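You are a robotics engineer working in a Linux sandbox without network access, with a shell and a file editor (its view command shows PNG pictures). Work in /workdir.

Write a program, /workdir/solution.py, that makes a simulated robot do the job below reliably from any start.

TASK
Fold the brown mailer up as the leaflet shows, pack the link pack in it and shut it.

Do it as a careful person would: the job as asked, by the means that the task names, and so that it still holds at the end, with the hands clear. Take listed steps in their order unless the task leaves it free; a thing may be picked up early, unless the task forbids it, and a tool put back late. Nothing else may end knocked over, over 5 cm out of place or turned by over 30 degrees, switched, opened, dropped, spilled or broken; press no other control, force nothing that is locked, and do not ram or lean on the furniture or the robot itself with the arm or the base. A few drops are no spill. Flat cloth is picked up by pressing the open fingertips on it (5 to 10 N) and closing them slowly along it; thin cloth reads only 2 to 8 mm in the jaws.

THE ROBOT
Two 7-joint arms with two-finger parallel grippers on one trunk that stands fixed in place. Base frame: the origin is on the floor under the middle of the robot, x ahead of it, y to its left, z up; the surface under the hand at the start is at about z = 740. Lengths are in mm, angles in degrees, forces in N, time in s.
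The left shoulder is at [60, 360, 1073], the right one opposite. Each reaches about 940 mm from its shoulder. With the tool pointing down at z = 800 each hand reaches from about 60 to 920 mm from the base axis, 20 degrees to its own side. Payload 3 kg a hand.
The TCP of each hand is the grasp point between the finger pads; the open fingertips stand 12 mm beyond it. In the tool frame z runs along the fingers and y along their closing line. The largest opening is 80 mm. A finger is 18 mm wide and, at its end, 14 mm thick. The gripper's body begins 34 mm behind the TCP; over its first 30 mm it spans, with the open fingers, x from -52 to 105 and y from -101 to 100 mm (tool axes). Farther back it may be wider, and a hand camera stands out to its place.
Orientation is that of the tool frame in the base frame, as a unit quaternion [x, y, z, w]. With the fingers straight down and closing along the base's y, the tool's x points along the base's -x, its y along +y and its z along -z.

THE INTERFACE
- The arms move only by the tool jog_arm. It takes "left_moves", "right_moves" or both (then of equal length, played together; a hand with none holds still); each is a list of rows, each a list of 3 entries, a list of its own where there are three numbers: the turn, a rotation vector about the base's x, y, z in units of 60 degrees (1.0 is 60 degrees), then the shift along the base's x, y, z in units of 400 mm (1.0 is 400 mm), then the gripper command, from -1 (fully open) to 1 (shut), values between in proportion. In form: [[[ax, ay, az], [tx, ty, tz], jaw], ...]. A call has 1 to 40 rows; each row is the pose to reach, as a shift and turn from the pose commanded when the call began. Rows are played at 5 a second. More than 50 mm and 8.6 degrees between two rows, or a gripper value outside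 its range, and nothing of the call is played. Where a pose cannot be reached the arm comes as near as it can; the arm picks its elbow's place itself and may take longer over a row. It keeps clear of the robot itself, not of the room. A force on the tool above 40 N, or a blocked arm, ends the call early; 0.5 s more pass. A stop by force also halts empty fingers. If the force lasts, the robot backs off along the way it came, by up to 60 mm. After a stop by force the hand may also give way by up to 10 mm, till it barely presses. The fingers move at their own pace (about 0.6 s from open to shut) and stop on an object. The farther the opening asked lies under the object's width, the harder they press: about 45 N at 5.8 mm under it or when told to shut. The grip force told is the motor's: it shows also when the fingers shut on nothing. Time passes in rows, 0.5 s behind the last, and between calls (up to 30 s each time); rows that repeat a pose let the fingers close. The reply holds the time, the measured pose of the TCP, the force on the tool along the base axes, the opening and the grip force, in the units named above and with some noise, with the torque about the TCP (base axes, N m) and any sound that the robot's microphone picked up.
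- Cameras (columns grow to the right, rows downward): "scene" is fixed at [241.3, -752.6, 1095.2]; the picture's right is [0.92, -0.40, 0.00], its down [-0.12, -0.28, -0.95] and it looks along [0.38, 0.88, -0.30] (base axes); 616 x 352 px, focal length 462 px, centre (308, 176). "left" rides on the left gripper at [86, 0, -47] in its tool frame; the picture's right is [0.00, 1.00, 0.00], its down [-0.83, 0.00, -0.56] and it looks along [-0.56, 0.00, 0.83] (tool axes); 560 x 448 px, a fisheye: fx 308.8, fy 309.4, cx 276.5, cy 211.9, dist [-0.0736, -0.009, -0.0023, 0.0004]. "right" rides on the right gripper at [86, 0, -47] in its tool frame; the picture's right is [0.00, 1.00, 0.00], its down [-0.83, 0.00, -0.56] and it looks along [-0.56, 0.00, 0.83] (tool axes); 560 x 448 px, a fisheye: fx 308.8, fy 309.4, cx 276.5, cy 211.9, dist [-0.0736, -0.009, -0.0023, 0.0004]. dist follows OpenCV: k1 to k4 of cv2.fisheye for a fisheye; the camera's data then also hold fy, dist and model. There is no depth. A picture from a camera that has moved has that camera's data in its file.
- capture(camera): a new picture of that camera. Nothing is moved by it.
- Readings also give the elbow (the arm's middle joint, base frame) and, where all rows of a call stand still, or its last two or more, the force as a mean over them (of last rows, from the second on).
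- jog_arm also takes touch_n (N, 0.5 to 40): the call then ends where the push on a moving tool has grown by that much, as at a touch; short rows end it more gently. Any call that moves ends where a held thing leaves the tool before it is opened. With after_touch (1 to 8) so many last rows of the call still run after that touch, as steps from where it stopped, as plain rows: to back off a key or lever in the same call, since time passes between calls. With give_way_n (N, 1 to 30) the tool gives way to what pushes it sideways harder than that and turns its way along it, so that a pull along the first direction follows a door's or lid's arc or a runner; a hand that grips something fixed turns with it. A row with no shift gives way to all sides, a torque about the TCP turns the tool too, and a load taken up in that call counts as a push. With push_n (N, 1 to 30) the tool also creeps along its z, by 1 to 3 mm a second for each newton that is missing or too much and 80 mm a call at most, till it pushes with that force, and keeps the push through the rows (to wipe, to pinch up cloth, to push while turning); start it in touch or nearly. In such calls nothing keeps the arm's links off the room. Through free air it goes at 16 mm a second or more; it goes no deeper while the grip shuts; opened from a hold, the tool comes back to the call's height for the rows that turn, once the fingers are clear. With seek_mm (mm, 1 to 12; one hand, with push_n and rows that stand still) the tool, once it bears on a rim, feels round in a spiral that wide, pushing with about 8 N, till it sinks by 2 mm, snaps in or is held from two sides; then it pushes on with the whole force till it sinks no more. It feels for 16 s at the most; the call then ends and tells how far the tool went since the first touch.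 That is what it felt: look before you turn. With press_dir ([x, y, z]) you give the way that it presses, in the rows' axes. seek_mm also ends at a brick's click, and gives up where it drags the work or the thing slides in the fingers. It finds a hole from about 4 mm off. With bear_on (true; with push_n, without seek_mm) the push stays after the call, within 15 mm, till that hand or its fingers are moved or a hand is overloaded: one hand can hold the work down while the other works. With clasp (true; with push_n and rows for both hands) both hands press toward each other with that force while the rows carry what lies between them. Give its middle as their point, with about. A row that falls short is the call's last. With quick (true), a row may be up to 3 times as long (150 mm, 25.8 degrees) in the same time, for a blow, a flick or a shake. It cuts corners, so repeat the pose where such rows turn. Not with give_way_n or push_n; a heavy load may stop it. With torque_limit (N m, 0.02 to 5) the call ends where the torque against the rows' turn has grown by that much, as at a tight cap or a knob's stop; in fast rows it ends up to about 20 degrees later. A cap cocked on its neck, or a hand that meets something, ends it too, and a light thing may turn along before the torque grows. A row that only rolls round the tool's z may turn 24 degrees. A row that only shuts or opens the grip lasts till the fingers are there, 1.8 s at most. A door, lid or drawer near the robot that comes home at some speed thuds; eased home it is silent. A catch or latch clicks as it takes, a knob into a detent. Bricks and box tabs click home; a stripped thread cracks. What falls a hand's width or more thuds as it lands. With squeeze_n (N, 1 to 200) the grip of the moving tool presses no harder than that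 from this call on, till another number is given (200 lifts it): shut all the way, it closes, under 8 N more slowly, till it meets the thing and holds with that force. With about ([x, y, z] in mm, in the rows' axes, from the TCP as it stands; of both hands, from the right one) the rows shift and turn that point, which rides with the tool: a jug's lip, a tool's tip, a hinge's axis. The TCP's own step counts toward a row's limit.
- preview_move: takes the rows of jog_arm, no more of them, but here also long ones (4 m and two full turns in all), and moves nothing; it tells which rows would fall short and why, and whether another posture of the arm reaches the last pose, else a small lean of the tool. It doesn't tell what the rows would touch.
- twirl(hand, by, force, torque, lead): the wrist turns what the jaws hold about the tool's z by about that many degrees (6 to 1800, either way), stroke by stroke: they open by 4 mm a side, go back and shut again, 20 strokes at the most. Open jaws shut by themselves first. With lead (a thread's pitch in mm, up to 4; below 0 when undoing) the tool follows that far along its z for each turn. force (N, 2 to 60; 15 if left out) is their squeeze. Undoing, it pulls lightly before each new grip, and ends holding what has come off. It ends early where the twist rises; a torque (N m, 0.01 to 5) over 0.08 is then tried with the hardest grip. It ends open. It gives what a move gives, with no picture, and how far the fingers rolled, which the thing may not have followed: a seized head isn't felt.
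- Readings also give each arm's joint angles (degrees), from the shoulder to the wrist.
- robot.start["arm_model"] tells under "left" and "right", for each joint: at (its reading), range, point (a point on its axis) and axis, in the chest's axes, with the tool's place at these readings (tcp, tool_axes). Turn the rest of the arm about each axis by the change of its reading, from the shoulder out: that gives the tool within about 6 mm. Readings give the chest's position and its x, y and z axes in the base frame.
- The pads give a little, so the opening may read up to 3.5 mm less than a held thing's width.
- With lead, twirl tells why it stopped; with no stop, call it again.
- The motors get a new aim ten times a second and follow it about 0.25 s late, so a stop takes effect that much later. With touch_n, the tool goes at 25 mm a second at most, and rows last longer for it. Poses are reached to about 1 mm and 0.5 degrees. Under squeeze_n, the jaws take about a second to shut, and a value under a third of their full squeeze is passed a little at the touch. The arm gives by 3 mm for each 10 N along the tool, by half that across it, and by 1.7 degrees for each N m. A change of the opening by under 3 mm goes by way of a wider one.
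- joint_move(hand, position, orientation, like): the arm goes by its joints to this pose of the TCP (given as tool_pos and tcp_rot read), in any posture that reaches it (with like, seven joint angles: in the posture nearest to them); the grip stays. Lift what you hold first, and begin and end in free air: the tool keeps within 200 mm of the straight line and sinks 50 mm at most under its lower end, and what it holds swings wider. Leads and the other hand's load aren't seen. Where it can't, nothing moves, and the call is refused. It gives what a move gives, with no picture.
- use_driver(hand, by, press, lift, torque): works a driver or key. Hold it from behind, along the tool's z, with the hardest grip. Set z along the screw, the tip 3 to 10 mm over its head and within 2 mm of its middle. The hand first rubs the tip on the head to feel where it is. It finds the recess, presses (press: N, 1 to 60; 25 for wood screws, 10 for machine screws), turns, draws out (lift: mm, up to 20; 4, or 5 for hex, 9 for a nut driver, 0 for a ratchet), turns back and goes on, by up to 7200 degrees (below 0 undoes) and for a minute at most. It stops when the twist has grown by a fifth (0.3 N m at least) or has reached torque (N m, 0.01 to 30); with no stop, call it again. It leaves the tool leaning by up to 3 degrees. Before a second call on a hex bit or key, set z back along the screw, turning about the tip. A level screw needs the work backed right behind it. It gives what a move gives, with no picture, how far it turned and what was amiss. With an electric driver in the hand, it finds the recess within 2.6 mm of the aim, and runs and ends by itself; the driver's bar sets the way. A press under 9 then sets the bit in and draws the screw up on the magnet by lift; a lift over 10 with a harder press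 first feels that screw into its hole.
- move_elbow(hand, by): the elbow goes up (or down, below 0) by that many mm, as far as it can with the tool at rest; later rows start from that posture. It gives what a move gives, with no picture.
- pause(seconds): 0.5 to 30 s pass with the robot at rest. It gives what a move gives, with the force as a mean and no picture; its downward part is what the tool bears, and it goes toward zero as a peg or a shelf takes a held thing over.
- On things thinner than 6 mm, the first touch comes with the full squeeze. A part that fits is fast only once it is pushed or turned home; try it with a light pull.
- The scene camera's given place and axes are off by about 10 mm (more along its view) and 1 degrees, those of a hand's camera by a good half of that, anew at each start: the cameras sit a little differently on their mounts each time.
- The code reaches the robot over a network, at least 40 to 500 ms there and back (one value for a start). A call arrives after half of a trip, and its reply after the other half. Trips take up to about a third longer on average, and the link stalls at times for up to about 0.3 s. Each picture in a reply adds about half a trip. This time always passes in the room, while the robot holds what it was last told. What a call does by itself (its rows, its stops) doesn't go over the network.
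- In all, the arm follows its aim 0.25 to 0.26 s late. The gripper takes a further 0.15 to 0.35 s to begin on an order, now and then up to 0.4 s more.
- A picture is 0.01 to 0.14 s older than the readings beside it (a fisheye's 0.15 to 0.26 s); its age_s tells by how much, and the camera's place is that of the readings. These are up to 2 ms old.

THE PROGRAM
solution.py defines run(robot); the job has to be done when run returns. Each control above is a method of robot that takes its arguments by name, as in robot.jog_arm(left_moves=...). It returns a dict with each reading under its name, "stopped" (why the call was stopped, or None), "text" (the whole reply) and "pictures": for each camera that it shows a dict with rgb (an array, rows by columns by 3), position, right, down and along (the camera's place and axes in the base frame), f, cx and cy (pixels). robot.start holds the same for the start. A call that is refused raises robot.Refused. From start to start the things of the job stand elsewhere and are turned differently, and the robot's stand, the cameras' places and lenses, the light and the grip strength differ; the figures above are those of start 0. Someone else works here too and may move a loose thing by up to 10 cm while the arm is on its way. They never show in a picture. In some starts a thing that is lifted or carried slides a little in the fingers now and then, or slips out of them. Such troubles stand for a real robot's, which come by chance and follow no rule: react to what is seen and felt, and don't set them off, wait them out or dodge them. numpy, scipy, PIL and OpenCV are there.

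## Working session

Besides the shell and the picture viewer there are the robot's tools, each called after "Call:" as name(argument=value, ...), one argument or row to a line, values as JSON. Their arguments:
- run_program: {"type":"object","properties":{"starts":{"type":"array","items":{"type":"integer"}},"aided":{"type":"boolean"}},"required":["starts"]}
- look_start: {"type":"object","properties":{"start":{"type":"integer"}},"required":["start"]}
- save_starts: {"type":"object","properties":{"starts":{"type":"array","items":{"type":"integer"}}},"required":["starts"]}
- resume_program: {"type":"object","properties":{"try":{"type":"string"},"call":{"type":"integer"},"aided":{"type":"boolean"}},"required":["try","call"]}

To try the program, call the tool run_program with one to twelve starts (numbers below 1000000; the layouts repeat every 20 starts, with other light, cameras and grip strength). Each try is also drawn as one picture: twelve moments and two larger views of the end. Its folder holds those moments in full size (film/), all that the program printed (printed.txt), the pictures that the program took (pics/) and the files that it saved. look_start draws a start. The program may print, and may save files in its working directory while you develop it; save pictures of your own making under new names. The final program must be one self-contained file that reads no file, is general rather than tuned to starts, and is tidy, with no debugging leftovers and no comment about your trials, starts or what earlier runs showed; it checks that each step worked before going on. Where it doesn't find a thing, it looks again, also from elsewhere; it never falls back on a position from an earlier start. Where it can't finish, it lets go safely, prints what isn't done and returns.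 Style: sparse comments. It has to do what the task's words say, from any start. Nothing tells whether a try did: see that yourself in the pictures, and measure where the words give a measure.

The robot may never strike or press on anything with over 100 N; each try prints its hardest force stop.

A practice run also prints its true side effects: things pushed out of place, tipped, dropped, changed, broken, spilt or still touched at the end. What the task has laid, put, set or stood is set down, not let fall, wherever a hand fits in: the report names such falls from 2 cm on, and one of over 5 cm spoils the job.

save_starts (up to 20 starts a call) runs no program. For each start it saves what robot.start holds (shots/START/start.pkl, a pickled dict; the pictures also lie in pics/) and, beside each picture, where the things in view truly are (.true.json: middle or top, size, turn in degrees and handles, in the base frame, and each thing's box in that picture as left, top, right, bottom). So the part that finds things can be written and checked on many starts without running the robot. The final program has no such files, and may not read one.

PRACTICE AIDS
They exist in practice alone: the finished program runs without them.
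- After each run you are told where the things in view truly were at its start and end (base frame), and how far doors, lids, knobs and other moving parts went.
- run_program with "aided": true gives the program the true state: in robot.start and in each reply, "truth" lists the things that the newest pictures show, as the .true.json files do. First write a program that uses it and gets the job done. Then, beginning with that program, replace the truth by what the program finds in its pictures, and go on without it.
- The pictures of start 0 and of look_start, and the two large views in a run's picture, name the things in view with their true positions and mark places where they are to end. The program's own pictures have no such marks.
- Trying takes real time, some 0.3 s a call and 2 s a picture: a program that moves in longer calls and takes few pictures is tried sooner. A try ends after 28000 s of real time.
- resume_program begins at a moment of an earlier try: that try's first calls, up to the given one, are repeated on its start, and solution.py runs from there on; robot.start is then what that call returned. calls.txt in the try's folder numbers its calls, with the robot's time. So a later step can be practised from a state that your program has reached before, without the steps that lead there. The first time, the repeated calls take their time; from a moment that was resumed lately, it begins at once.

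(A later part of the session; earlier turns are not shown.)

Call:
run_program(
  starts=[1,2,4,7,8,11,14,17],
  aided=true,
)

```text
start 1: the program ran to its end; ended at 755 s after 356 calls; force stops 0; side effects: none; picture: runs/053_start1/film.png
truly, at the start (base frame, mm): brown mailer middle [491.0, -103.0, 741.0], turned -124.0 degrees; link pack middle [579.0, 228.0, 755.0], turned 115.0 degrees; brown mailer inside top [494.0, -105.0, 743.0], turned -124.0 degrees; brown mailer right lid wing middle [567.0, -261.0, 741.0], turned to 0.0 degrees (shut 90.0, open 0.0); brown mailer lid middle [615.0, -186.0, 741.0], turned to -0.0 degrees (shut 90.0, open 0.0); brown mailer tuck flap middle [673.0, -225.0, 741.0], turned to -0.0 degrees (shut 90.0, open 0.0); brown mailer back wall middle [554.0, -145.0, 741.0], turned to -0.0 degrees (shut 90.0, open 0.0); brown mailer right back ear middle [496.0, -229.0, 741.0], turned to 0.0 degrees (shut 90.0, open 0.0); brown mailer left lid wing middle [666.0, -113.0, 741.0], turned to 0.0 degrees (shut 90.0, open 0.0); brown mailer left inner wall middle [581.0, 31.0, 741.0], turned to 0.0 degrees (shut 90.0, open 0.0); brown mailer left back ear middle [609.0, -59.0, 741.0], turned to 0.0 degrees (shut 90.0, open 0.0); brown mailer left wall top middle [566.0, 9.0, 741.0], turned to -0.0 degrees (shut 90.0, open 0.0); brown mailer right outer wall middle [431.0, -192.0, 741.0], turned to -0.0 degrees (shut 90.0, open 0.0); brown mailer right wall top middle [416.0, -215.0, 741.0], turned to -0.0 degrees (shut 90.0, open 0.0); leaflet middle [890.0, -162.0, 873.0], turned -91.0 degrees; brown mailer right inner wall middle [401.0, -237.0, 741.0], turned to 0.0 degrees (shut 90.0, open 0.0)
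truly, at the end (base frame, mm): brown mailer inside top [477.0, -72.0, 743.0], turned -90.0 degrees; brown mailer right wall top middle [474.0, -152.0, 789.0], turned to 95.0 degrees (shut 90.0, open 0.0); brown mailer right outer wall middle [474.0, -155.0, 766.0], turned to 89.4 degrees (shut 90.0, open 0.0); brown mailer right front ear middle [442.0, -152.0, 766.0], turned to 89.4 degrees (shut 90.0, open 0.0); brown mailer right lid wing middle [473.0, -143.0, 770.0], turned to 90.9 degrees (shut 90.0, open 0.0); brown mailer right inner wall middle [474.0, -148.0, 766.0], turned to 84.1 degrees (shut 90.0, open 0.0); brown mailer lid middle [473.0, -72.0, 787.0], turned to 91.0 degrees (shut 90.0, open 0.0); brown mailer left wall top middle [472.0, 9.0, 789.0], turned to 90.6 degrees (shut 90.0, open 0.0); brown mailer left outer wall middle [472.0, 12.0, 766.0], turned to 89.4 degrees (shut 90.0, open 0.0); brown mailer front wall middle [420.0, -72.0, 765.0], turned to 85.2 degrees (shut 90.0, open 0.0); brown mailer tuck flap middle [424.0, -72.0, 765.0], turned to 88.3 degrees (shut 90.0, open 0.0); brown mailer left front ear middle [441.0, 8.0, 766.0], turned to 89.4 degrees (shut 90.0, open 0.0); brown mailer left inner wall middle [473.0, 5.0, 766.0], turned to 88.5 degrees (shut 90.0, open 0.0); brown mailer left lid wing middle [472.0, 0.0, 770.0], turned to 91.6 degrees (shut 90.0, open 0.0); brown mailer back wall middle [524.0, -71.0, 766.0], turned to 91.6 degrees (shut 90.0, open 0.0)
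truly, parts that move: brown mailer right lid wing turns from 90 (shut) to 0 (open) degrees: 0 at the start, 0 to 163.8 on the way, 90.9 at the end; brown mailer lid turns from 90 (shut) to 0 (open) degrees: -0 at the start, -84 to 91.1 on the way, 91 at the end; brown mailer tuck flap turns from 90 (shut) to 0 (open) degrees: -0 at the start, -0.5 to 109.6 on the way, 88.3 at the end; brown mailer back wall turns from 90 (shut) to 0 (open) degrees: -0 at the start, -0 to 154 on the way, 91.6 at the end; brown mailer right back ear turns from 90 (shut) to 0 (open) degrees: 0 at the start, -47.7 to 169.7 on the way, 89.4 at the end; brown mailer left lid wing turns from 90 (shut) to 0 (open) degrees: 0 at the start, -0.3 to 163.9 on the way, 91.6 at the end; brown mailer left inner wall turns from 90 (shut) to 0 (open) degrees: 0 at the start, 0 to 108.3 on the way, 88.5 at the end; brown mailer left back ear turns from 90 (shut) to 0 (open) degrees: 0 at the start, -47.7 to 172 on the way, 89.4 at the end

start 2: the program ran to its end; ended at 918 s after 431 calls; force stops 1, the hardest at 40 N; side effects: none; picture: runs/053_start2/film.png
truly, at the start (base frame, mm): brown mailer middle [409.0, 27.0, 741.0], turned -142.0 degrees; link pack middle [502.0, 256.0, 755.0], turned 55.0 degrees; brown mailer inside top [412.0, 24.0, 743.0], turned -142.0 degrees; brown mailer tuck flap middle [545.0, -146.0, 741.0], turned to -0.0 degrees (shut 90.0, open 0.0); brown mailer left front ear middle [444.0, 148.0, 741.0], turned to -0.0 degrees (shut 90.0, open 0.0); brown mailer left lid wing middle [572.0, -37.0, 741.0], turned to 0.0 degrees (shut 90.0, open 0.0); brown mailer lid middle [502.0, -91.0, 741.0], turned to -0.0 degrees (shut 90.0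, open 0.0); leaflet middle [801.0, 53.0, 873.0], turned -86.0 degrees; brown mailer right lid wing middle [432.0, -147.0, 741.0], turned to 0.0 degrees (shut 90.0, open 0.0); brown mailer left inner wall middle [536.0, 126.0, 741.0], turned to 0.0 degrees (shut 90.0, open 0.0); brown mailer left wall top middle [516.0, 110.0, 741.0], turned to -0.0 degrees (shut 90.0, open 0.0); brown mailer back wall middle [456.0, -33.0, 741.0], turned to -0.0 degrees (shut 90.0, open 0.0); brown mailer left back ear middle [535.0, 31.0, 741.0], turned to 0.0 degrees (shut 90.0, open 0.0); brown mailer front wall middle [363.0, 86.0, 741.0], turned to 0.0 degrees (shut 90.0, open 0.0); brown mailer left outer wall middle [494.0, 93.0, 741.0], turned to -0.0 degrees (shut 90.0, open 0.0); brown mailer right back ear middle [375.0, -94.0, 741.0], turned to 0.0 degrees (shut 90.0, open 0.0)
truly, at the end (base frame, mm): brown mailer inside top [482.0, -75.0, 743.0], turned -91.0 degrees; brown mailer right wall top middle [477.0, -155.0, 789.0], turned to 95.0 degrees (shut 90.0, open 0.0); brown mailer right outer wall middle [477.0, -159.0, 766.0], turned to 89.4 degrees (shut 90.0, open 0.0); brown mailer right front ear middle [446.0, -155.0, 766.0], turned to 89.4 degrees (shut 90.0, open 0.0); brown mailer right lid wing middle [477.0, -147.0, 770.0], turned to 90.5 degrees (shut 90.0, open 0.0); brown mailer right inner wall middle [477.0, -152.0, 766.0], turned to 84.1 degrees (shut 90.0, open 0.0); brown mailer lid middle [479.0, -75.0, 787.0], turned to 90.9 degrees (shut 90.0, open 0.0); brown mailer left wall top middle [479.0, 5.0, 789.0], turned to 90.7 degrees (shut 90.0, open 0.0); brown mailer front wall middle [425.0, -75.0, 765.0], turned to 85.3 degrees (shut 90.0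, open 0.0); brown mailer tuck flap middle [429.0, -75.0, 765.0], turned to 88.4 degrees (shut 90.0, open 0.0); brown mailer left outer wall middle [479.0, 8.0, 766.0], turned to 89.4 degrees (shut 90.0, open 0.0); brown mailer left front ear middle [448.0, 5.0, 766.0], turned to 89.4 degrees (shut 90.0, open 0.0); brown mailer back wall middle [529.0, -76.0, 766.0], turned to 91.6 degrees (shut 90.0, open 0.0); brown mailer left inner wall middle [479.0, 1.0, 766.0], turned to 88.5 degrees (shut 90.0, open 0.0); brown mailer left lid wing middle [479.0, -3.0, 770.0], turned to 88.6 degrees (shut 90.0, open 0.0)
truly, parts that move: brown mailer tuck flap turns from 90 (shut) to 0 (open) degrees: -0 at the start, -0.4 to 111.3 on the way, 88.4 at the end; brown mailer left front ear turns from 90 (shut) to 0 (open) degrees: -0 at the start, -59.4 to 160 on the way, 89.4 at the end; brown mailer left lid wing turns from 90 (shut) to 0 (open) degrees: 0 at the start, 0 to 158.9 on the way, 88.6 at the end; brown mailer lid turns from 90 (shut) to 0 (open) degrees: -0 at the start, -83.4 to 91 on the way, 90.9 at the end; brown mailer right lid wing turns from 90 (shut) to 0 (open) degrees: 0 at the start, 0 to 163.1 on the way, 90.5 at the end; brown mailer left inner wall turns from 90 (shut) to 0 (open) degrees: 0 at the start, 0 to 109.8 on the way, 88.5 at the end; brown mailer left wall top turns from 90 (shut) to 0 (open) degrees: -0 at the start, -0.4 to 98.8 on the way, 90.7 at the end; brown mailer back wall turns from 90 (shut) to 0 (open) degrees: -0 at the start, -0 to 153.7 on the way, 91.6 at the end

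start 4: the program ran to its end; ended at 730 s after 387 calls; force stops 2, the hardest at 40 N; side effects: none; picture: runs/053_start4/film.png
truly, at the start (base frame, mm): brown mailer middle [422.0, -69.0, 741.0], turned -118.0 degrees; link pack middle [486.0, 260.0, 755.0], turned -82.0 degrees; brown mailer inside top [426.0, -71.0, 743.0], turned -118.0 degrees; brown mailer right lid wing middle [514.0, -218.0, 741.0], turned to 0.0 degrees (shut 90.0, open 0.0); brown mailer tuck flap middle [616.0, -172.0, 741.0], turned to -0.0 degrees (shut 90.0, open 0.0); brown mailer lid middle [554.0, -139.0, 741.0], turned to -0.0 degrees (shut 90.0, open 0.0); brown mailer right back ear middle [440.0, -194.0, 741.0], turned to 0.0 degrees (shut 90.0, open 0.0); brown mailer back wall middle [489.0, -104.0, 741.0], turned to -0.0 degrees (shut 90.0, open 0.0); brown mailer left lid wing middle [597.0, -61.0, 741.0], turned to 0.0 degrees (shut 90.0, open 0.0); brown mailer left inner wall middle [498.0, 74.0, 741.0], turned to 0.0 degrees (shut 90.0, open 0.0); leaflet middle [744.0, 14.0, 873.0], turned -81.0 degrees; brown mailer right outer wall middle [372.0, -164.0, 741.0], turned to -0.0 degrees (shut 90.0, open 0.0); brown mailer right wall top middle [359.0, -188.0, 741.0], turned to -0.0 degrees (shut 90.0, open 0.0); brown mailer right inner wall middle [347.0, -212.0, 741.0], turned to 0.0 degrees (shut 90.0, open 0.0); brown mailer left wall top middle [485.0, 50.0, 741.0], turned to -0.0 degrees (shut 90.0, open 0.0); brown mailer left outer wall middle [472.0, 26.0, 741.0], turned to -0.0 degrees (shut 90.0, open 0.0)
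truly, at the end (base frame, mm): brown mailer inside top [408.0, -74.0, 743.0], turned -90.0 degrees; brown mailer right wall top middle [404.0, -154.0, 789.0], turned to 95.0 degrees (shut 90.0, open 0.0); brown mailer right outer wall middle [404.0, -158.0, 766.0], turned to 89.4 degrees (shut 90.0, open 0.0); brown mailer right lid wing middle [404.0, -146.0, 770.0], turned to 91.9 degrees (shut 90.0, open 0.0); brown mailer right inner wall middle [404.0, -151.0, 766.0], turned to 84.1 degrees (shut 90.0, open 0.0); brown mailer right front ear middle [373.0, -154.0, 766.0], turned to 89.4 degrees (shut 90.0, open 0.0); brown mailer lid middle [404.0, -74.0, 787.0], turned to 91.0 degrees (shut 90.0, open 0.0); brown mailer left wall top middle [404.0, 6.0, 789.0], turned to 90.7 degrees (shut 90.0, open 0.0); brown mailer back wall middle [455.0, -74.0, 766.0], turned to 91.6 degrees (shut 90.0, open 0.0); brown mailer left outer wall middle [404.0, 9.0, 766.0], turned to 89.4 degrees (shut 90.0, open 0.0); brown mailer tuck flap middle [355.0, -74.0, 765.0], turned to 88.4 degrees (shut 90.0, open 0.0); brown mailer left inner wall middle [404.0, 2.0, 766.0], turned to 88.4 degrees (shut 90.0, open 0.0); brown mailer front wall middle [350.0, -74.0, 765.0], turned to 85.2 degrees (shut 90.0, open 0.0); brown mailer left lid wing middle [404.0, -2.0, 770.0], turned to 91.1 degrees (shut 90.0, open 0.0); brown mailer left front ear middle [372.0, 6.0, 766.0], turned to 89.4 degrees (shut 90.0, open 0.0)
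truly, parts that move: brown mailer right lid wing turns from 90 (shut) to 0 (open) degrees: 0 at the start, 0 to 172 on the way, 91.9 at the end; brown mailer tuck flap turns from 90 (shut) to 0 (open) degrees: -0 at the start, -0.5 to 108 on the way, 88.4 at the end; brown mailer lid turns from 90 (shut) to 0 (open) degrees: -0 at the start, -83.6 to 91 on the way, 91 at the end; brown mailer right back ear turns from 90 (shut) to 0 (open) degrees: 0 at the start, -48.2 to 169.9 on the way, 89.4 at the end; brown mailer back wall turns from 90 (shut) to 0 (open) degrees: -0 at the start, -0 to 154.2 on the way, 91.6 at the end; brown mailer left lid wing turns from 90 (shut) to 0 (open) degrees: 0 at the start, -0.4 to 162.8 on the way, 91.1 at the end; brown mailer left inner wall turns from 90 (shut) to 0 (open) degrees: 0 at the start, 0 to 108.2 on the way, 88.4 at the end; brown mailer right outer wall turns from 90 (shut) to 0 (open) degrees: -0 at the start, -0 to 90.5 on the way, 89.4 at the end

start 7: the program ran to its end; ended at 707 s after 355 calls; force stops 0; side effects: none; picture: runs/053_start7/film.png
truly, at the start (base frame, mm): brown mailer middle [560.0, 83.0, 741.0], turned -148.0 degrees; link pack middle [510.0, 269.0, 755.0], turned 15.0 degrees; brown mailer inside top [562.0, 80.0, 743.0], turned -148.0 degrees; brown mailer tuck flap middle [677.0, -102.0, 741.0], turned to -0.0 degrees (shut 90.0, open 0.0); brown mailer right lid wing middle [565.0, -92.0, 741.0], turned to 0.0 degrees (shut 90.0, open 0.0); brown mailer lid middle [640.0, -43.0, 741.0], turned to -0.0 degrees (shut 90.0, open 0.0); brown mailer left lid wing middle [716.0, 4.0, 741.0], turned to 0.0 degrees (shut 90.0, open 0.0); brown mailer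 back wall middle [600.0, 20.0, 741.0], turned to -0.0 degrees (shut 90.0, open 0.0); brown mailer right back ear middle [513.0, -34.0, 741.0], turned to 0.0 degrees (shut 90.0, open 0.0); brown mailer front wall middle [519.0, 147.0, 741.0], turned to 0.0 degrees (shut 90.0, open 0.0); brown mailer left back ear middle [685.0, 76.0, 741.0], turned to 0.0 degrees (shut 90.0, open 0.0); brown mailer left front ear middle [606.0, 201.0, 741.0], turned to -0.0 degrees (shut 90.0, open 0.0); brown mailer right outer wall middle [469.0, 26.0, 741.0], turned to -0.0 degrees (shut 90.0, open 0.0); brown mailer right wall top middle [446.0, 11.0, 741.0], turned to -0.0 degrees (shut 90.0, open 0.0); brown mailer right front ear middle [434.0, 91.0, 741.0], turned to -0.0 degrees (shut 90.0, open 0.0); brown mailer right inner wall middle [423.0, -3.0, 741.0], turned to 0.0 degrees (shut 90.0, open 0.0)
truly, at the end (base frame, mm): brown mailer middle [472.0, -74.0, 742.0], turned -90.0 degrees; brown mailer inside top [476.0, -74.0, 743.0], turned -90.0 degrees; brown mailer right wall top middle [473.0, -155.0, 789.0], turned to 95.1 degrees (shut 90.0, open 0.0); brown mailer right outer wall middle [473.0, -158.0, 766.0], turned to 89.4 degrees (shut 90.0, open 0.0); brown mailer right front ear middle [442.0, -155.0, 766.0], turned to 89.4 degrees (shut 90.0, open 0.0); brown mailer right lid wing middle [473.0, -146.0, 770.0], turned to 89.9 degrees (shut 90.0, open 0.0); brown mailer right inner wall middle [473.0, -151.0, 766.0], turned to 84.0 degrees (shut 90.0, open 0.0); brown mailer lid middle [472.0, -74.0, 787.0], turned to 91.0 degrees (shut 90.0, open 0.0); brown mailer left wall top middle [472.0, 6.0, 789.0], turned to 91.1 degrees (shut 90.0, open 0.0);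 brown mailer front wall middle [419.0, -75.0, 765.0], turned to 85.3 degrees (shut 90.0, open 0.0); brown mailer tuck flap middle [423.0, -75.0, 764.0], turned to 88.3 degrees (shut 90.0, open 0.0); brown mailer left outer wall middle [472.0, 9.0, 766.0], turned to 89.4 degrees (shut 90.0, open 0.0); brown mailer left front ear middle [440.0, 6.0, 766.0], turned to 89.4 degrees (shut 90.0, open 0.0); brown mailer back wall middle [523.0, -74.0, 766.0], turned to 91.5 degrees (shut 90.0, open 0.0); brown mailer left inner wall middle [472.0, 2.0, 766.0], turned to 88.1 degrees (shut 90.0, open 0.0); brown mailer left lid wing middle [472.0, -2.0, 770.0], turned to 89.1 degrees (shut 90.0, open 0.0)
truly, parts that move: brown mailer tuck flap turns from 90 (shut) to 0 (open) degrees: -0 at the start, -0.3 to 106.4 on the way, 88.3 at the end; brown mailer right lid wing turns from 90 (shut) to 0 (open) degrees: 0 at the start, -0.5 to 163.2 on the way, 89.9 at the end; brown mailer lid turns from 90 (shut) to 0 (open) degrees: -0 at the start, -83.3 to 91.1 on the way, 91 at the end; brown mailer left lid wing turns from 90 (shut) to 0 (open) degrees: 0 at the start, 0 to 162.1 on the way, 89.1 at the end; brown mailer back wall turns from 90 (shut) to 0 (open) degrees: -0 at the start, -0.1 to 152.9 on the way, 91.5 at the end; brown mailer right back ear turns from 90 (shut) to 0 (open) degrees: 0 at the start, -43.5 to 172 on the way, 89.4 at the end; brown mailer front wall turns from 90 (shut) to 0 (open) degrees: 0 at the start, 0 to 157.8 on the way, 85.3 at the end; brown mailer left back ear turns from 90 (shut) to 0 (open) degrees: 0 at the start, -43.5 to 162.7 on the way, 89.4 at the end

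start 8: the program ran to its end; ended at 715 s after 354 calls; force stops 0; side effects: none; picture: runs/053_start8/film.png
truly, at the start (base frame, mm): brown mailer middle [411.0, -36.0, 741.0], turned 32.0 degrees; link pack middle [449.0, 352.0, 755.0], turned -164.0 degrees; brown mailer inside top [409.0, -32.0, 743.0], turned 32.0 degrees; leaflet middle [753.0, -2.0, 873.0], turned -105.0 degrees; brown mailer right front ear middle [537.0, -44.0, 741.0], turned to -0.0 degrees (shut 90.0, open 0.0); brown mailer right lid wing middle [406.0, 139.0, 741.0], turned to 0.0 degrees (shut 90.0, open 0.0); brown mailer right inner wall middle [548.0, 50.0, 741.0], turned to 0.0 degrees (shut 90.0, open 0.0); brown mailer right wall top middle [525.0, 36.0, 741.0], turned to -0.0 degrees (shut 90.0, open 0.0); brown mailer front wall middle [451.0, -99.0, 741.0], turned to 0.0 degrees (shut 90.0, open 0.0); brown mailer right outer wall middle [502.0, 22.0, 741.0], turned to -0.0 degrees (shut 90.0, open 0.0); brown mailer right back ear middle [458.0, 81.0, 741.0], turned to 0.0 degrees (shut 90.0, open 0.0); brown mailer tuck flap middle [294.0, 150.0, 741.0], turned to -0.0 degrees (shut 90.0, open 0.0); brown mailer lid middle [331.0, 91.0, 741.0], turned to -0.0 degrees (shut 90.0, open 0.0); brown mailer back wall middle [371.0, 28.0, 741.0], turned to -0.0 degrees (shut 90.0, open 0.0); brown mailer left front ear middle [364.0, -153.0, 741.0], turned to -0.0 degrees (shut 90.0, open 0.0); brown mailer left lid wing middle [255.0, 44.0, 741.0], turned to 0.0 degrees (shut 90.0, open 0.0)
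truly, at the end (base frame, mm): brown mailer inside top [395.0, -77.0, 743.0], turned -90.0 degrees; brown mailer right wall top middle [392.0, -157.0, 789.0], turned to 92.7 degrees (shut 90.0, open 0.0); brown mailer right outer wall middle [392.0, -160.0, 766.0], turned to 89.4 degrees (shut 90.0, open 0.0); brown mailer right lid wing middle [391.0, -149.0, 770.0], turned to 89.5 degrees (shut 90.0, open 0.0); brown mailer right inner wall middle [392.0, -153.0, 766.0], turned to 86.5 degrees (shut 90.0, open 0.0); brown mailer right front ear middle [360.0, -157.0, 766.0], turned to 89.4 degrees (shut 90.0, open 0.0); brown mailer lid middle [391.0, -77.0, 787.0], turned to 91.0 degrees (shut 90.0, open 0.0); brown mailer left wall top middle [391.0, 4.0, 790.0], turned to 90.4 degrees (shut 90.0, open 0.0); brown mailer back wall middle [442.0, -76.0, 766.0], turned to 91.6 degrees (shut 90.0, open 0.0); brown mailer left outer wall middle [391.0, 7.0, 766.0], turned to 89.4 degrees (shut 90.0, open 0.0); brown mailer tuck flap middle [342.0, -77.0, 765.0], turned to 88.3 degrees (shut 90.0, open 0.0); brown mailer front wall middle [337.0, -77.0, 765.0], turned to 84.6 degrees (shut 90.0, open 0.0); brown mailer left inner wall middle [391.0, 0.0, 766.0], turned to 88.8 degrees (shut 90.0, open 0.0); brown mailer left lid wing middle [391.0, -4.0, 770.0], turned to 88.7 degrees (shut 90.0, open 0.0); brown mailer left front ear middle [359.0, 3.0, 766.0], turned to 89.4 degrees (shut 90.0, open 0.0)
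truly, parts that move: brown mailer right front ear turns from 90 (shut) to 0 (open) degrees: -0 at the start, -62.1 to 167.9 on the way, 89.4 at the end; brown mailer right lid wing turns from 90 (shut) to 0 (open) degrees: 0 at the start, 0 to 163 on the way, 89.5 at the end; brown mailer right inner wall turns from 90 (shut) to 0 (open) degrees: 0 at the start, 0 to 110.7 on the way, 86.5 at the end; brown mailer right wall top turns from 90 (shut) to 0 (open) degrees: -0 at the start, -0.4 to 98.6 on the way, 92.7 at the end; brown mailer front wall turns from 90 (shut) to 0 (open) degrees: 0 at the start, 0 to 155.9 on the way, 84.6 at the end; brown mailer right outer wall turns from 90 (shut) to 0 (open) degrees: -0 at the start, -0 to 90.6 on the way, 89.4 at the end; brown mailer right back ear turns from 90 (shut) to 0 (open) degrees: 0 at the start, -52.4 to 171.3 on the way, 89.4 at the end; brown mailer tuck flap turns from 90 (shut) to 0 (open) degrees: -0 at the start, -0.2 to 108.1 on the way, 88.3 at the end

start 11: the program ran to its end; ended at 764 s after 361 calls; force stops 0; side effects: none; picture: runs/053_start11/film.png
truly, at the start (base frame, mm): brown mailer middle [415.0, -59.0, 741.0], turned -107.0 degrees; link pack middle [398.0, 171.0, 755.0], turned 110.0 degrees; brown mailer inside top [419.0, -60.0, 743.0], turned -107.0 degrees; leaflet middle [781.0, -41.0, 873.0], turned -86.0 degrees; brown mailer tuck flap middle [625.0, -124.0, 741.0], turned to -0.0 degrees (shut 90.0, open 0.0); brown mailer right lid wing middle [533.0, -188.0, 741.0], turned to 0.0 degrees (shut 90.0, open 0.0); brown mailer lid middle [558.0, -103.0, 741.0], turned to -0.0 degrees (shut 90.0, open 0.0); brown mailer right back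 ear middle [456.0, -178.0, 741.0], turned to 0.0 degrees (shut 90.0, open 0.0); brown mailer left lid wing middle [585.0, -18.0, 741.0], turned to 0.0 degrees (shut 90.0, open 0.0); brown mailer back wall middle [487.0, -81.0, 741.0], turned to -0.0 degrees (shut 90.0, open 0.0); brown mailer left inner wall middle [462.0, 95.0, 741.0], turned to 0.0 degrees (shut 90.0, open 0.0); brown mailer left wall top middle [454.0, 70.0, 741.0], turned to -0.0 degrees (shut 90.0, open 0.0); brown mailer left back ear middle [516.0, 17.0, 741.0], turned to 0.0 degrees (shut 90.0, open 0.0); brown mailer right outer wall middle [383.0, -162.0, 741.0], turned to -0.0 degrees (shut 90.0, open 0.0); brown mailer left outer wall middle [446.0, 44.0, 741.0], turned to -0.0 degrees (shut 90.0, open 0.0); brown mailer right wall top middle [375.0, -188.0, 741.0], turned to -0.0 degrees (shut 90.0, open 0.0)
truly, at the end (base frame, mm): brown mailer inside top [466.0, -84.0, 743.0], turned -90.0 degrees; brown mailer right wall top middle [461.0, -164.0, 789.0], turned to 95.1 degrees (shut 90.0, open 0.0); brown mailer right outer wall middle [461.0, -167.0, 766.0], turned to 89.4 degrees (shut 90.0, open 0.0); brown mailer right front ear middle [430.0, -164.0, 766.0], turned to 89.4 degrees (shut 90.0, open 0.0); brown mailer right lid wing middle [461.0, -155.0, 770.0], turned to 91.5 degrees (shut 90.0, open 0.0); brown mailer right inner wall middle [461.0, -160.0, 766.0], turned to 84.0 degrees (shut 90.0, open 0.0); brown mailer lid middle [462.0, -84.0, 787.0], turned to 90.9 degrees (shut 90.0, open 0.0); brown mailer tuck flap middle [413.0, -84.0, 765.0], turned to 88.4 degrees (shut 90.0, open 0.0); brown mailer front wall middle [408.0, -83.0, 765.0], turned to 85.3 degrees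 (shut 90.0, open 0.0); brown mailer back wall middle [512.0, -84.0, 766.0], turned to 91.6 degrees (shut 90.0, open 0.0); brown mailer left wall top middle [462.0, -4.0, 790.0], turned to 90.4 degrees (shut 90.0, open 0.0); brown mailer left outer wall middle [462.0, 0.0, 766.0], turned to 89.4 degrees (shut 90.0, open 0.0); brown mailer left front ear middle [431.0, -3.0, 766.0], turned to 89.4 degrees (shut 90.0, open 0.0); brown mailer left inner wall middle [462.0, -7.0, 766.0], turned to 88.8 degrees (shut 90.0, open 0.0); brown mailer left lid wing middle [462.0, -12.0, 770.0], turned to 91.8 degrees (shut 90.0, open 0.0)
truly, parts that move: brown mailer tuck flap turns from 90 (shut) to 0 (open) degrees: -0 at the start, -0.2 to 110.1 on the way, 88.4 at the end; brown mailer right lid wing turns from 90 (shut) to 0 (open) degrees: 0 at the start, 0 to 164 on the way, 91.5 at the end; brown mailer lid turns from 90 (shut) to 0 (open) degrees: -0 at the start, -82.7 to 91 on the way, 90.9 at the end; brown mailer right back ear turns from 90 (shut) to 0 (open) degrees: 0 at the start, -48.2 to 172 on the way, 89.4 at the end; brown mailer left lid wing turns from 90 (shut) to 0 (open) degrees: 0 at the start, -0.5 to 172 on the way, 91.8 at the end; brown mailer back wall turns from 90 (shut) to 0 (open) degrees: -0 at the start, -0.1 to 154 on the way, 91.6 at the end; brown mailer left inner wall turns from 90 (shut) to 0 (open) degrees: 0 at the start, 0 to 109.6 on the way, 88.8 at the end; brown mailer left wall top turns from 90 (shut) to 0 (open) degrees: -0 at the start, -0.5 to 98.3 on the way, 90.4 at the end

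start 14: the program ran to its end; ended at 759 s after 417 calls; force stops 0; side effects: none; picture: runs/053_start14/film.png
truly, at the start (base frame, mm): brown mailer middle [414.0, -41.0, 741.0], turned 9.0 degrees; link pack middle [501.0, 265.0, 755.0], turned 70.0 degrees; brown mailer inside top [413.0, -37.0, 743.0], turned 9.0 degrees; brown mailer right front ear middle [526.0, -99.0, 741.0], turned to -0.0 degrees (shut 90.0, open 0.0); brown mailer front wall middle [425.0, -115.0, 741.0], turned to 0.0 degrees (shut 90.0, open 0.0); brown mailer right wall top middle [547.0, -21.0, 741.0], turned to -0.0 degrees (shut 90.0, open 0.0); brown mailer right outer wall middle [520.0, -25.0, 741.0], turned to -0.0 degrees (shut 90.0, open 0.0); brown mailer right inner wall middle [573.0, -17.0, 741.0], turned to -0.0 degrees (shut 90.0, open 0.0); brown mailer right lid wing middle [479.0, 121.0, 741.0], turned to 0.0 degrees (shut 90.0, open 0.0); brown mailer tuck flap middle [381.0, 176.0, 741.0], turned to -0.0 degrees (shut 90.0, open 0.0); leaflet middle [755.0, 66.0, 873.0], turned -80.0 degrees; brown mailer right back ear middle [503.0, 48.0, 741.0], turned to 0.0 degrees (shut 90.0, open 0.0); brown mailer left front ear middle [324.0, -130.0, 741.0], turned to -0.0 degrees (shut 90.0, open 0.0); brown mailer lid middle [391.0, 107.0, 741.0], turned to -0.0 degrees (shut 90.0, open 0.0); brown mailer back wall middle [402.0, 34.0, 741.0], turned to -0.0 degrees (shut 90.0, open 0.0); brown mailer left outer wall middle [307.0, -57.0, 741.0], turned to -0.0 degrees (shut 90.0, open 0.0)
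truly, at the end (base frame, mm): brown mailer inside top [418.0, -75.0, 743.0], turned -89.0 degrees; brown mailer right wall top middle [415.0, -155.0, 789.0], turned to 94.3 degrees (shut 90.0, open 0.0); brown mailer right outer wall middle [415.0, -159.0, 766.0], turned to 89.4 degrees (shut 90.0, open 0.0); brown mailer right inner wall middle [415.0, -152.0, 766.0], turned to 84.8 degrees (shut 90.0, open 0.0); brown mailer right lid wing middle [415.0, -145.0, 770.0], turned to 96.2 degrees (shut 90.0, open 0.0); brown mailer right front ear middle [384.0, -156.0, 766.0], turned to 89.4 degrees (shut 90.0, open 0.0); brown mailer lid middle [415.0, -75.0, 787.0], turned to 91.0 degrees (shut 90.0, open 0.0); brown mailer left wall top middle [414.0, 5.0, 790.0], turned to 90.2 degrees (shut 90.0, open 0.0); brown mailer back wall middle [465.0, -75.0, 766.0], turned to 91.6 degrees (shut 90.0, open 0.0); brown mailer left outer wall middle [414.0, 8.0, 766.0], turned to 89.4 degrees (shut 90.0, open 0.0); brown mailer tuck flap middle [365.0, -76.0, 764.0], turned to 88.3 degrees (shut 90.0, open 0.0); brown mailer front wall middle [361.0, -76.0, 765.0], turned to 85.1 degrees (shut 90.0, open 0.0); brown mailer left inner wall middle [414.0, 1.0, 766.0], turned to 89.0 degrees (shut 90.0, open 0.0); brown mailer left front ear middle [382.0, 5.0, 766.0], turned to 89.4 degrees (shut 90.0, open 0.0); brown mailer left lid wing middle [414.0, -4.0, 770.0], turned to 94.2 degrees (shut 90.0, open 0.0); leaflet middle [755.0, 66.0, 873.0], turned -80.0 degrees
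truly, parts that move: brown mailer right front ear turns from 90 (shut) to 0 (open) degrees: -0 at the start, -61.6 to 161.5 on the way, 89.4 at the end; brown mailer front wall turns from 90 (shut) to 0 (open) degrees: 0 at the start, 0 to 155.7 on the way, 85.1 at the end; brown mailer right wall top turns from 90 (shut) to 0 (open) degrees: -0 at the start, -0.3 to 98.5 on the way, 94.3 at the end; brown mailer right outer wall turns from 90 (shut) to 0 (open) degrees: -0 at the start, -0 to 90.5 on the way, 89.4 at the end; brown mailer right inner wall turns from 90 (shut) to 0 (open) degrees: -0 at the start, -0 to 101.7 on the way, 84.8 at the end; brown mailer right lid wing turns from 90 (shut) to 0 (open) degrees: 0 at the start, 0 to 172 on the way, 96.2 at the end; brown mailer tuck flap turns from 90 (shut) to 0 (open) degrees: -0 at the start, -0.1 to 107.6 on the way, 88.3 at the end; brown mailer right back ear turns from 90 (shut) to 0 (open) degrees: 0 at the start, -48.9 to 171.8 on the way, 89.4 at the end

start 17: the program ran to its end; ended at 721 s after 355 calls; force stops 0; side effects: none; picture: runs/053_start17/film.png
truly, at the start (base frame, mm): brown mailer middle [598.0, -18.0, 742.0], turned -131.0 degrees; link pack middle [580.0, 340.0, 755.0], turned -104.0 degrees; brown mailer inside top [601.0, -20.0, 743.0], turned -131.0 degrees; brown mailer right back ear middle [586.0, -143.0, 742.0], turned to -0.0 degrees (shut 90.0, open 0.0); brown mailer right outer wall middle [527.0, -98.0, 742.0], turned to -0.0 degrees (shut 90.0, open 0.0); brown mailer right wall top middle [509.0, -119.0, 742.0], turned to -0.0 degrees (shut 90.0, open 0.0); brown mailer right inner wall middle [491.0, -139.0, 742.0], turned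 to -0.0 degrees (shut 90.0, open 0.0); brown mailer right lid wing middle [652.0, -184.0, 742.0], turned to 0.0 degrees (shut 90.0, open 0.0); brown mailer back wall middle [654.0, -68.0, 742.0], turned to 0.0 degrees (shut 90.0, open 0.0); brown mailer right front ear middle [475.0, -45.0, 742.0], turned to -0.0 degrees (shut 90.0, open 0.0); brown mailer lid middle [710.0, -116.0, 742.0], turned to -0.0 degrees (shut 90.0, open 0.0); brown mailer front wall middle [541.0, 32.0, 742.0], turned to 0.0 degrees (shut 90.0, open 0.0); brown mailer left front ear middle [609.0, 108.0, 742.0], turned to -0.0 degrees (shut 90.0, open 0.0); brown mailer tuck flap middle [763.0, -163.0, 741.0], turned to 0.0 degrees (shut 90.0, open 0.0); brown mailer left back ear middle [721.0, 10.0, 742.0], turned to 0.0 degrees (shut 90.0, open 0.0); brown mailer left outer wall middle [668.0, 63.0, 742.0], turned to -0.0 degrees (shut 90.0, open 0.0)
truly, at the end (base frame, mm): brown mailer inside top [481.0, -72.0, 743.0], turned -89.0 degrees; brown mailer right wall top middle [479.0, -152.0, 790.0], turned to 89.6 degrees (shut 90.0, open 0.0); brown mailer right front ear middle [447.0, -153.0, 766.0], turned to 89.4 degrees (shut 90.0, open 0.0); brown mailer right outer wall middle [479.0, -156.0, 766.0], turned to 89.4 degrees (shut 90.0, open 0.0); brown mailer right lid wing middle [479.0, -144.0, 770.0], turned to 88.6 degrees (shut 90.0, open 0.0); brown mailer right inner wall middle [479.0, -148.0, 766.0], turned to 89.5 degrees (shut 90.0, open 0.0); brown mailer lid middle [477.0, -72.0, 787.0], turned to 91.0 degrees (shut 90.0, open 0.0); brown mailer left wall top middle [475.0, 8.0, 789.0], turned to 90.9 degrees (shut 90.0, open 0.0); brown mailer front wall middle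 [423.0, -73.0, 765.0], turned to 84.0 degrees (shut 90.0, open 0.0); brown mailer tuck flap middle [428.0, -73.0, 764.0], turned to 88.3 degrees (shut 90.0, open 0.0); brown mailer left outer wall middle [475.0, 12.0, 766.0], turned to 89.4 degrees (shut 90.0, open 0.0); brown mailer left front ear middle [443.0, 7.0, 766.0], turned to 89.4 degrees (shut 90.0, open 0.0); brown mailer left inner wall middle [475.0, 4.0, 766.0], turned to 88.2 degrees (shut 90.0, open 0.0); brown mailer left lid wing middle [475.0, 0.0, 770.0], turned to 90.4 degrees (shut 90.0, open 0.0); brown mailer back wall middle [528.0, -71.0, 766.0], turned to 91.6 degrees (shut 90.0, open 0.0)
truly, parts that move: brown mailer right back ear turns from 90 (shut) to 0 (open) degrees: -0 at the start, -39.4 to 172 on the way, 89.4 at the end; brown mailer right outer wall turns from 90 (shut) to 0 (open) degrees: -0 at the start, -0 to 90.5 on the way, 89.4 at the end; brown mailer right wall top turns from 90 (shut) to 0 (open) degrees: -0 at the start, -0.4 to 98.3 on the way, 89.6 at the end; brown mailer right inner wall turns from 90 (shut) to 0 (open) degrees: -0 at the start, -0 to 100.6 on the way, 89.5 at the end; brown mailer right lid wing turns from 90 (shut) to 0 (open) degrees: 0 at the start, -0.3 to 159.3 on the way, 88.6 at the end; brown mailer back wall turns from 90 (shut) to 0 (open) degrees: 0 at the start, 0 to 151.7 on the way, 91.6 at the end; brown mailer right front ear turns from 90 (shut) to 0 (open) degrees: -0 at the start, -62.2 to 163 on the way, 89.4 at the end; brown mailer lid turns from 90 (shut) to 0 (open) degrees: -0 at the start, -81.3 to 91.1 on the way, 91 at the end
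```

```bash
cd /workdir; ./sm 053; ./fs 053; grep -h '# held' runs/053*/log.txt | paste - - | cut -c1-150
```

```text
## 053_start1
== end 356 753.9 F85 B92 L91 T88
## 053_start2
! STOP 38 prise:65<raise_front:113 row 3 (left hand): 40 N 
! TROUBLE 82 raise_front:116 the front wall slipped off the finger
== end 431 917.1 F85 B92 L91 T88
## 053_start4
! STOP 31 prise:65<raise_front:113 row 7 (right hand): 40 N 
! STOP 32 withdraw:538 row 1 (right hand): 40 N 
! STOP 307 fold_wing:413 row 1 (left hand): the held thing left the tool
== end 387 729.3 F85 B92 L91 T88
## 053_start7
== end 355 706.4 F85 B92 L91 T88
## 053_start8
== end 354 714.1 F85 B92 L91 T88
## 053_start11
== end 361 763.3 F85 B92 L91 T88
## 053_start14
! TROUBLE 275 fold_wing:419 the wing does not stay in
! STOP 303 fold_wing:413 row 1 (left hand): the held thing left the tool
! TROUBLE 334 fold_wing:419 the wing does not stay in
== end 417 758.4 F85 B92 L91 T88 rw96
## 053_start17
! TROUBLE 4 survey:13 the blank is not to be made out
! STOP 275 fold_wing:413 row 1 (left hand): the held thing left the tool
== end 355 720.0 F84 B92 L91 T88
raise_front:110 0-35 (s17@32); prise:65<raise_front:113 0-20 (s17@41); prise:66<raise_front:113 0-20 (s8@37); prise:74<raise_front:113 1-19 (s7@39); raise_front:118 6-14 (s11@47); overbend:81<raise_front:119 11-20 (s17@48); overbend:82<raise_front:119 9-19 (s7@47); take_front:181<raise_back:220 0-7 (s7@60); hold_base:213<raise_back:227 0-23 (s11@82); raise_back:242 0-32 (s11@94); raise_back:244 6-9 (s14@88); overbend:81<raise_back:245 17-25 (s8@90); overbend:82<raise_back:245 14-20 (s11@101); fold_ears:285 1-6 (s8@154); roll_side:335 1-14 (s17@229); seat:310<roll_side:350 23-30 (s11@210); take_tuck:392<fold_wing:406 0-6 (s11@300); steady_box:431<open_lid:445 0-22 (s17@313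); withdraw:538 0-28 (s2@85); seat:313<roll_side:350 27-29 (s7@203)
# held 331 m=0.006 [471.0, 97.0, 766.0] [470.8,97.7,779.9]	# held 331 [-0.5,-0.9,-0.0] 2.6
# held 336 m=0.003 [464.0, 84.0, 767.0] [463.6,82.0,780.2]	# held 336 [0.8,-2.0,-0.0] 2.3
# held 392 m=0.004 [412.0, 91.0, 767.0] [411.7,91.1,779.9]	# held 392 [0.3,-2.7,-0.0] 1.3
# held 330 m=0.010 [473.0, 94.0, 767.0] [472.6,92.6,780.6]	# held 330 [-1.2,-0.8,-0.0] 2.1
# held 406 m=0.006 [481.0, 89.0, 767.0] [481.3,91.1,779.5]	# held 406 [1.2,-3.7,-0.0] 2.2
# held 362 m=0.008 [403.0, 93.0, 768.0] [403.2,93.3,780.7]	# held 362 [-0.4,-1.4,-0.0] 1.1
# held 330 m=0.009 [471.0, 93.0, 764.0] [470.8,92.2,779.1]	# held 330 [-1.4,-1.4,-0.0] 5.2
# held 329 m=0.006 [393.0, 91.0, 768.0] [393.2,89.9,781.6]	# held 329 [2.1,0.1,-0.0] 1.2
```

```bash
cd /workdir && ls && wc -l dev/core.py dev/eye.py dev/job.py && cat mk mkd sm lr
```

```text
__pycache__
clr
dev
ev
fs
lg
lk
lq
lr
mk
mkd
mont
pics
runs
shots
sm
solution.py
start0
view
  340 dev/core.py
  304 dev/eye.py
  585 dev/job.py
 1229 total
#!/bin/sh
cd /workdir; for f in "$@"; do cat dev/$f.py; done > solution.py; python3 -m py_compile solution.py
#!/usr/bin/env python3
# mkd [RUN STEP] : debug build; with RUN STEP resumes at that step. env UPTO, TRIES, EXTRA(file)
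import sys,os,glob,pickle,base64
src=[open(f'/workdir/dev/{n}.py').read() for n in('core','eye','job','dbg')]; J=src[2].split('\n')
src[2]=src[2].replace('for attempt in range(5)','for attempt in range(%s)'%os.environ.get('TRIES',5))
d=src[3].replace('JOBLINE',str([l.startswith('def survey') for l in J].index(True)+1)).replace('JOBLEN',str(len(J))).replace('UPTO',os.environ.get('UPTO','99'))
if len(sys.argv)>1:
    run=glob.glob('/workdir/runs/'+sys.argv[1]+'*')[0]; Z=pickle.load(open(run+'/snaps.pkl','rb'))[int(sys.argv[2])]
    d=d.replace('RESUME = None','RESUME = pickle.loads(base64.b64decode(%r))'%base64.b64encode(pickle.dumps(Z))); print(os.path.basename(run),'call',Z['n'])
if os.environ.get('EXTRA'): d+=open(os.environ['EXTRA']).read()
open('/workdir/solution.py','w').write(''.join(src[:3])+d); compile(open('/workdir/solution.py').read(),'s','exec')
#!/bin/bash
# sm RUN : troubles, stops, poor looks and end state per start
for d in $(ls -d /workdir/runs/$1_* | sort -V); do echo "## $(basename $d)"; grep -E '^(! |== end)|m=0.(0[6-9]|[1-9])' $d/log.txt | grep -v 'STOP.*seat.*left the tool' | grep -vE 'TROUBLE.*(stopped in row|was blocked)' | sed -E 's/ (lbe|lfe|lo|lt|li|rbe|rfe|ro|rt|ri|lw|rw)(8[4-9]|9[0-5]|-2[0-9])//g; s/stopped in //; s/; the commanded.*//; s/\(the readings.*//; s/the force on the tool passed its limit at //' | cut -c1-150; done
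#!/bin/bash
# lr RUN from to : compact log lines of a run by call number
awk -v a=$2 -v b=$3 '{n=($1=="#"||$1=="!")?$3:$1; if($1=="==")n=a; if(n+0>=a&&n+0<=b&&$1!="==")print}' runs/$1*/log.txt | sed -E 's/ (lbe|lfe|lo|lt|li|rbe|rfe|ro|rt|ri)(8[7-9]|9[0-2]|-2[0-9])//g; s/stopped in //; s/; the commanded.*//; s/\(the readings.*//; s/\.0([], ]|$)/\1/g; s/, /,/g; s/<[a-z_]*:/</; s/^  //; s/ o / /; s/,74[12]\]/]/' | cut -c1-160
```

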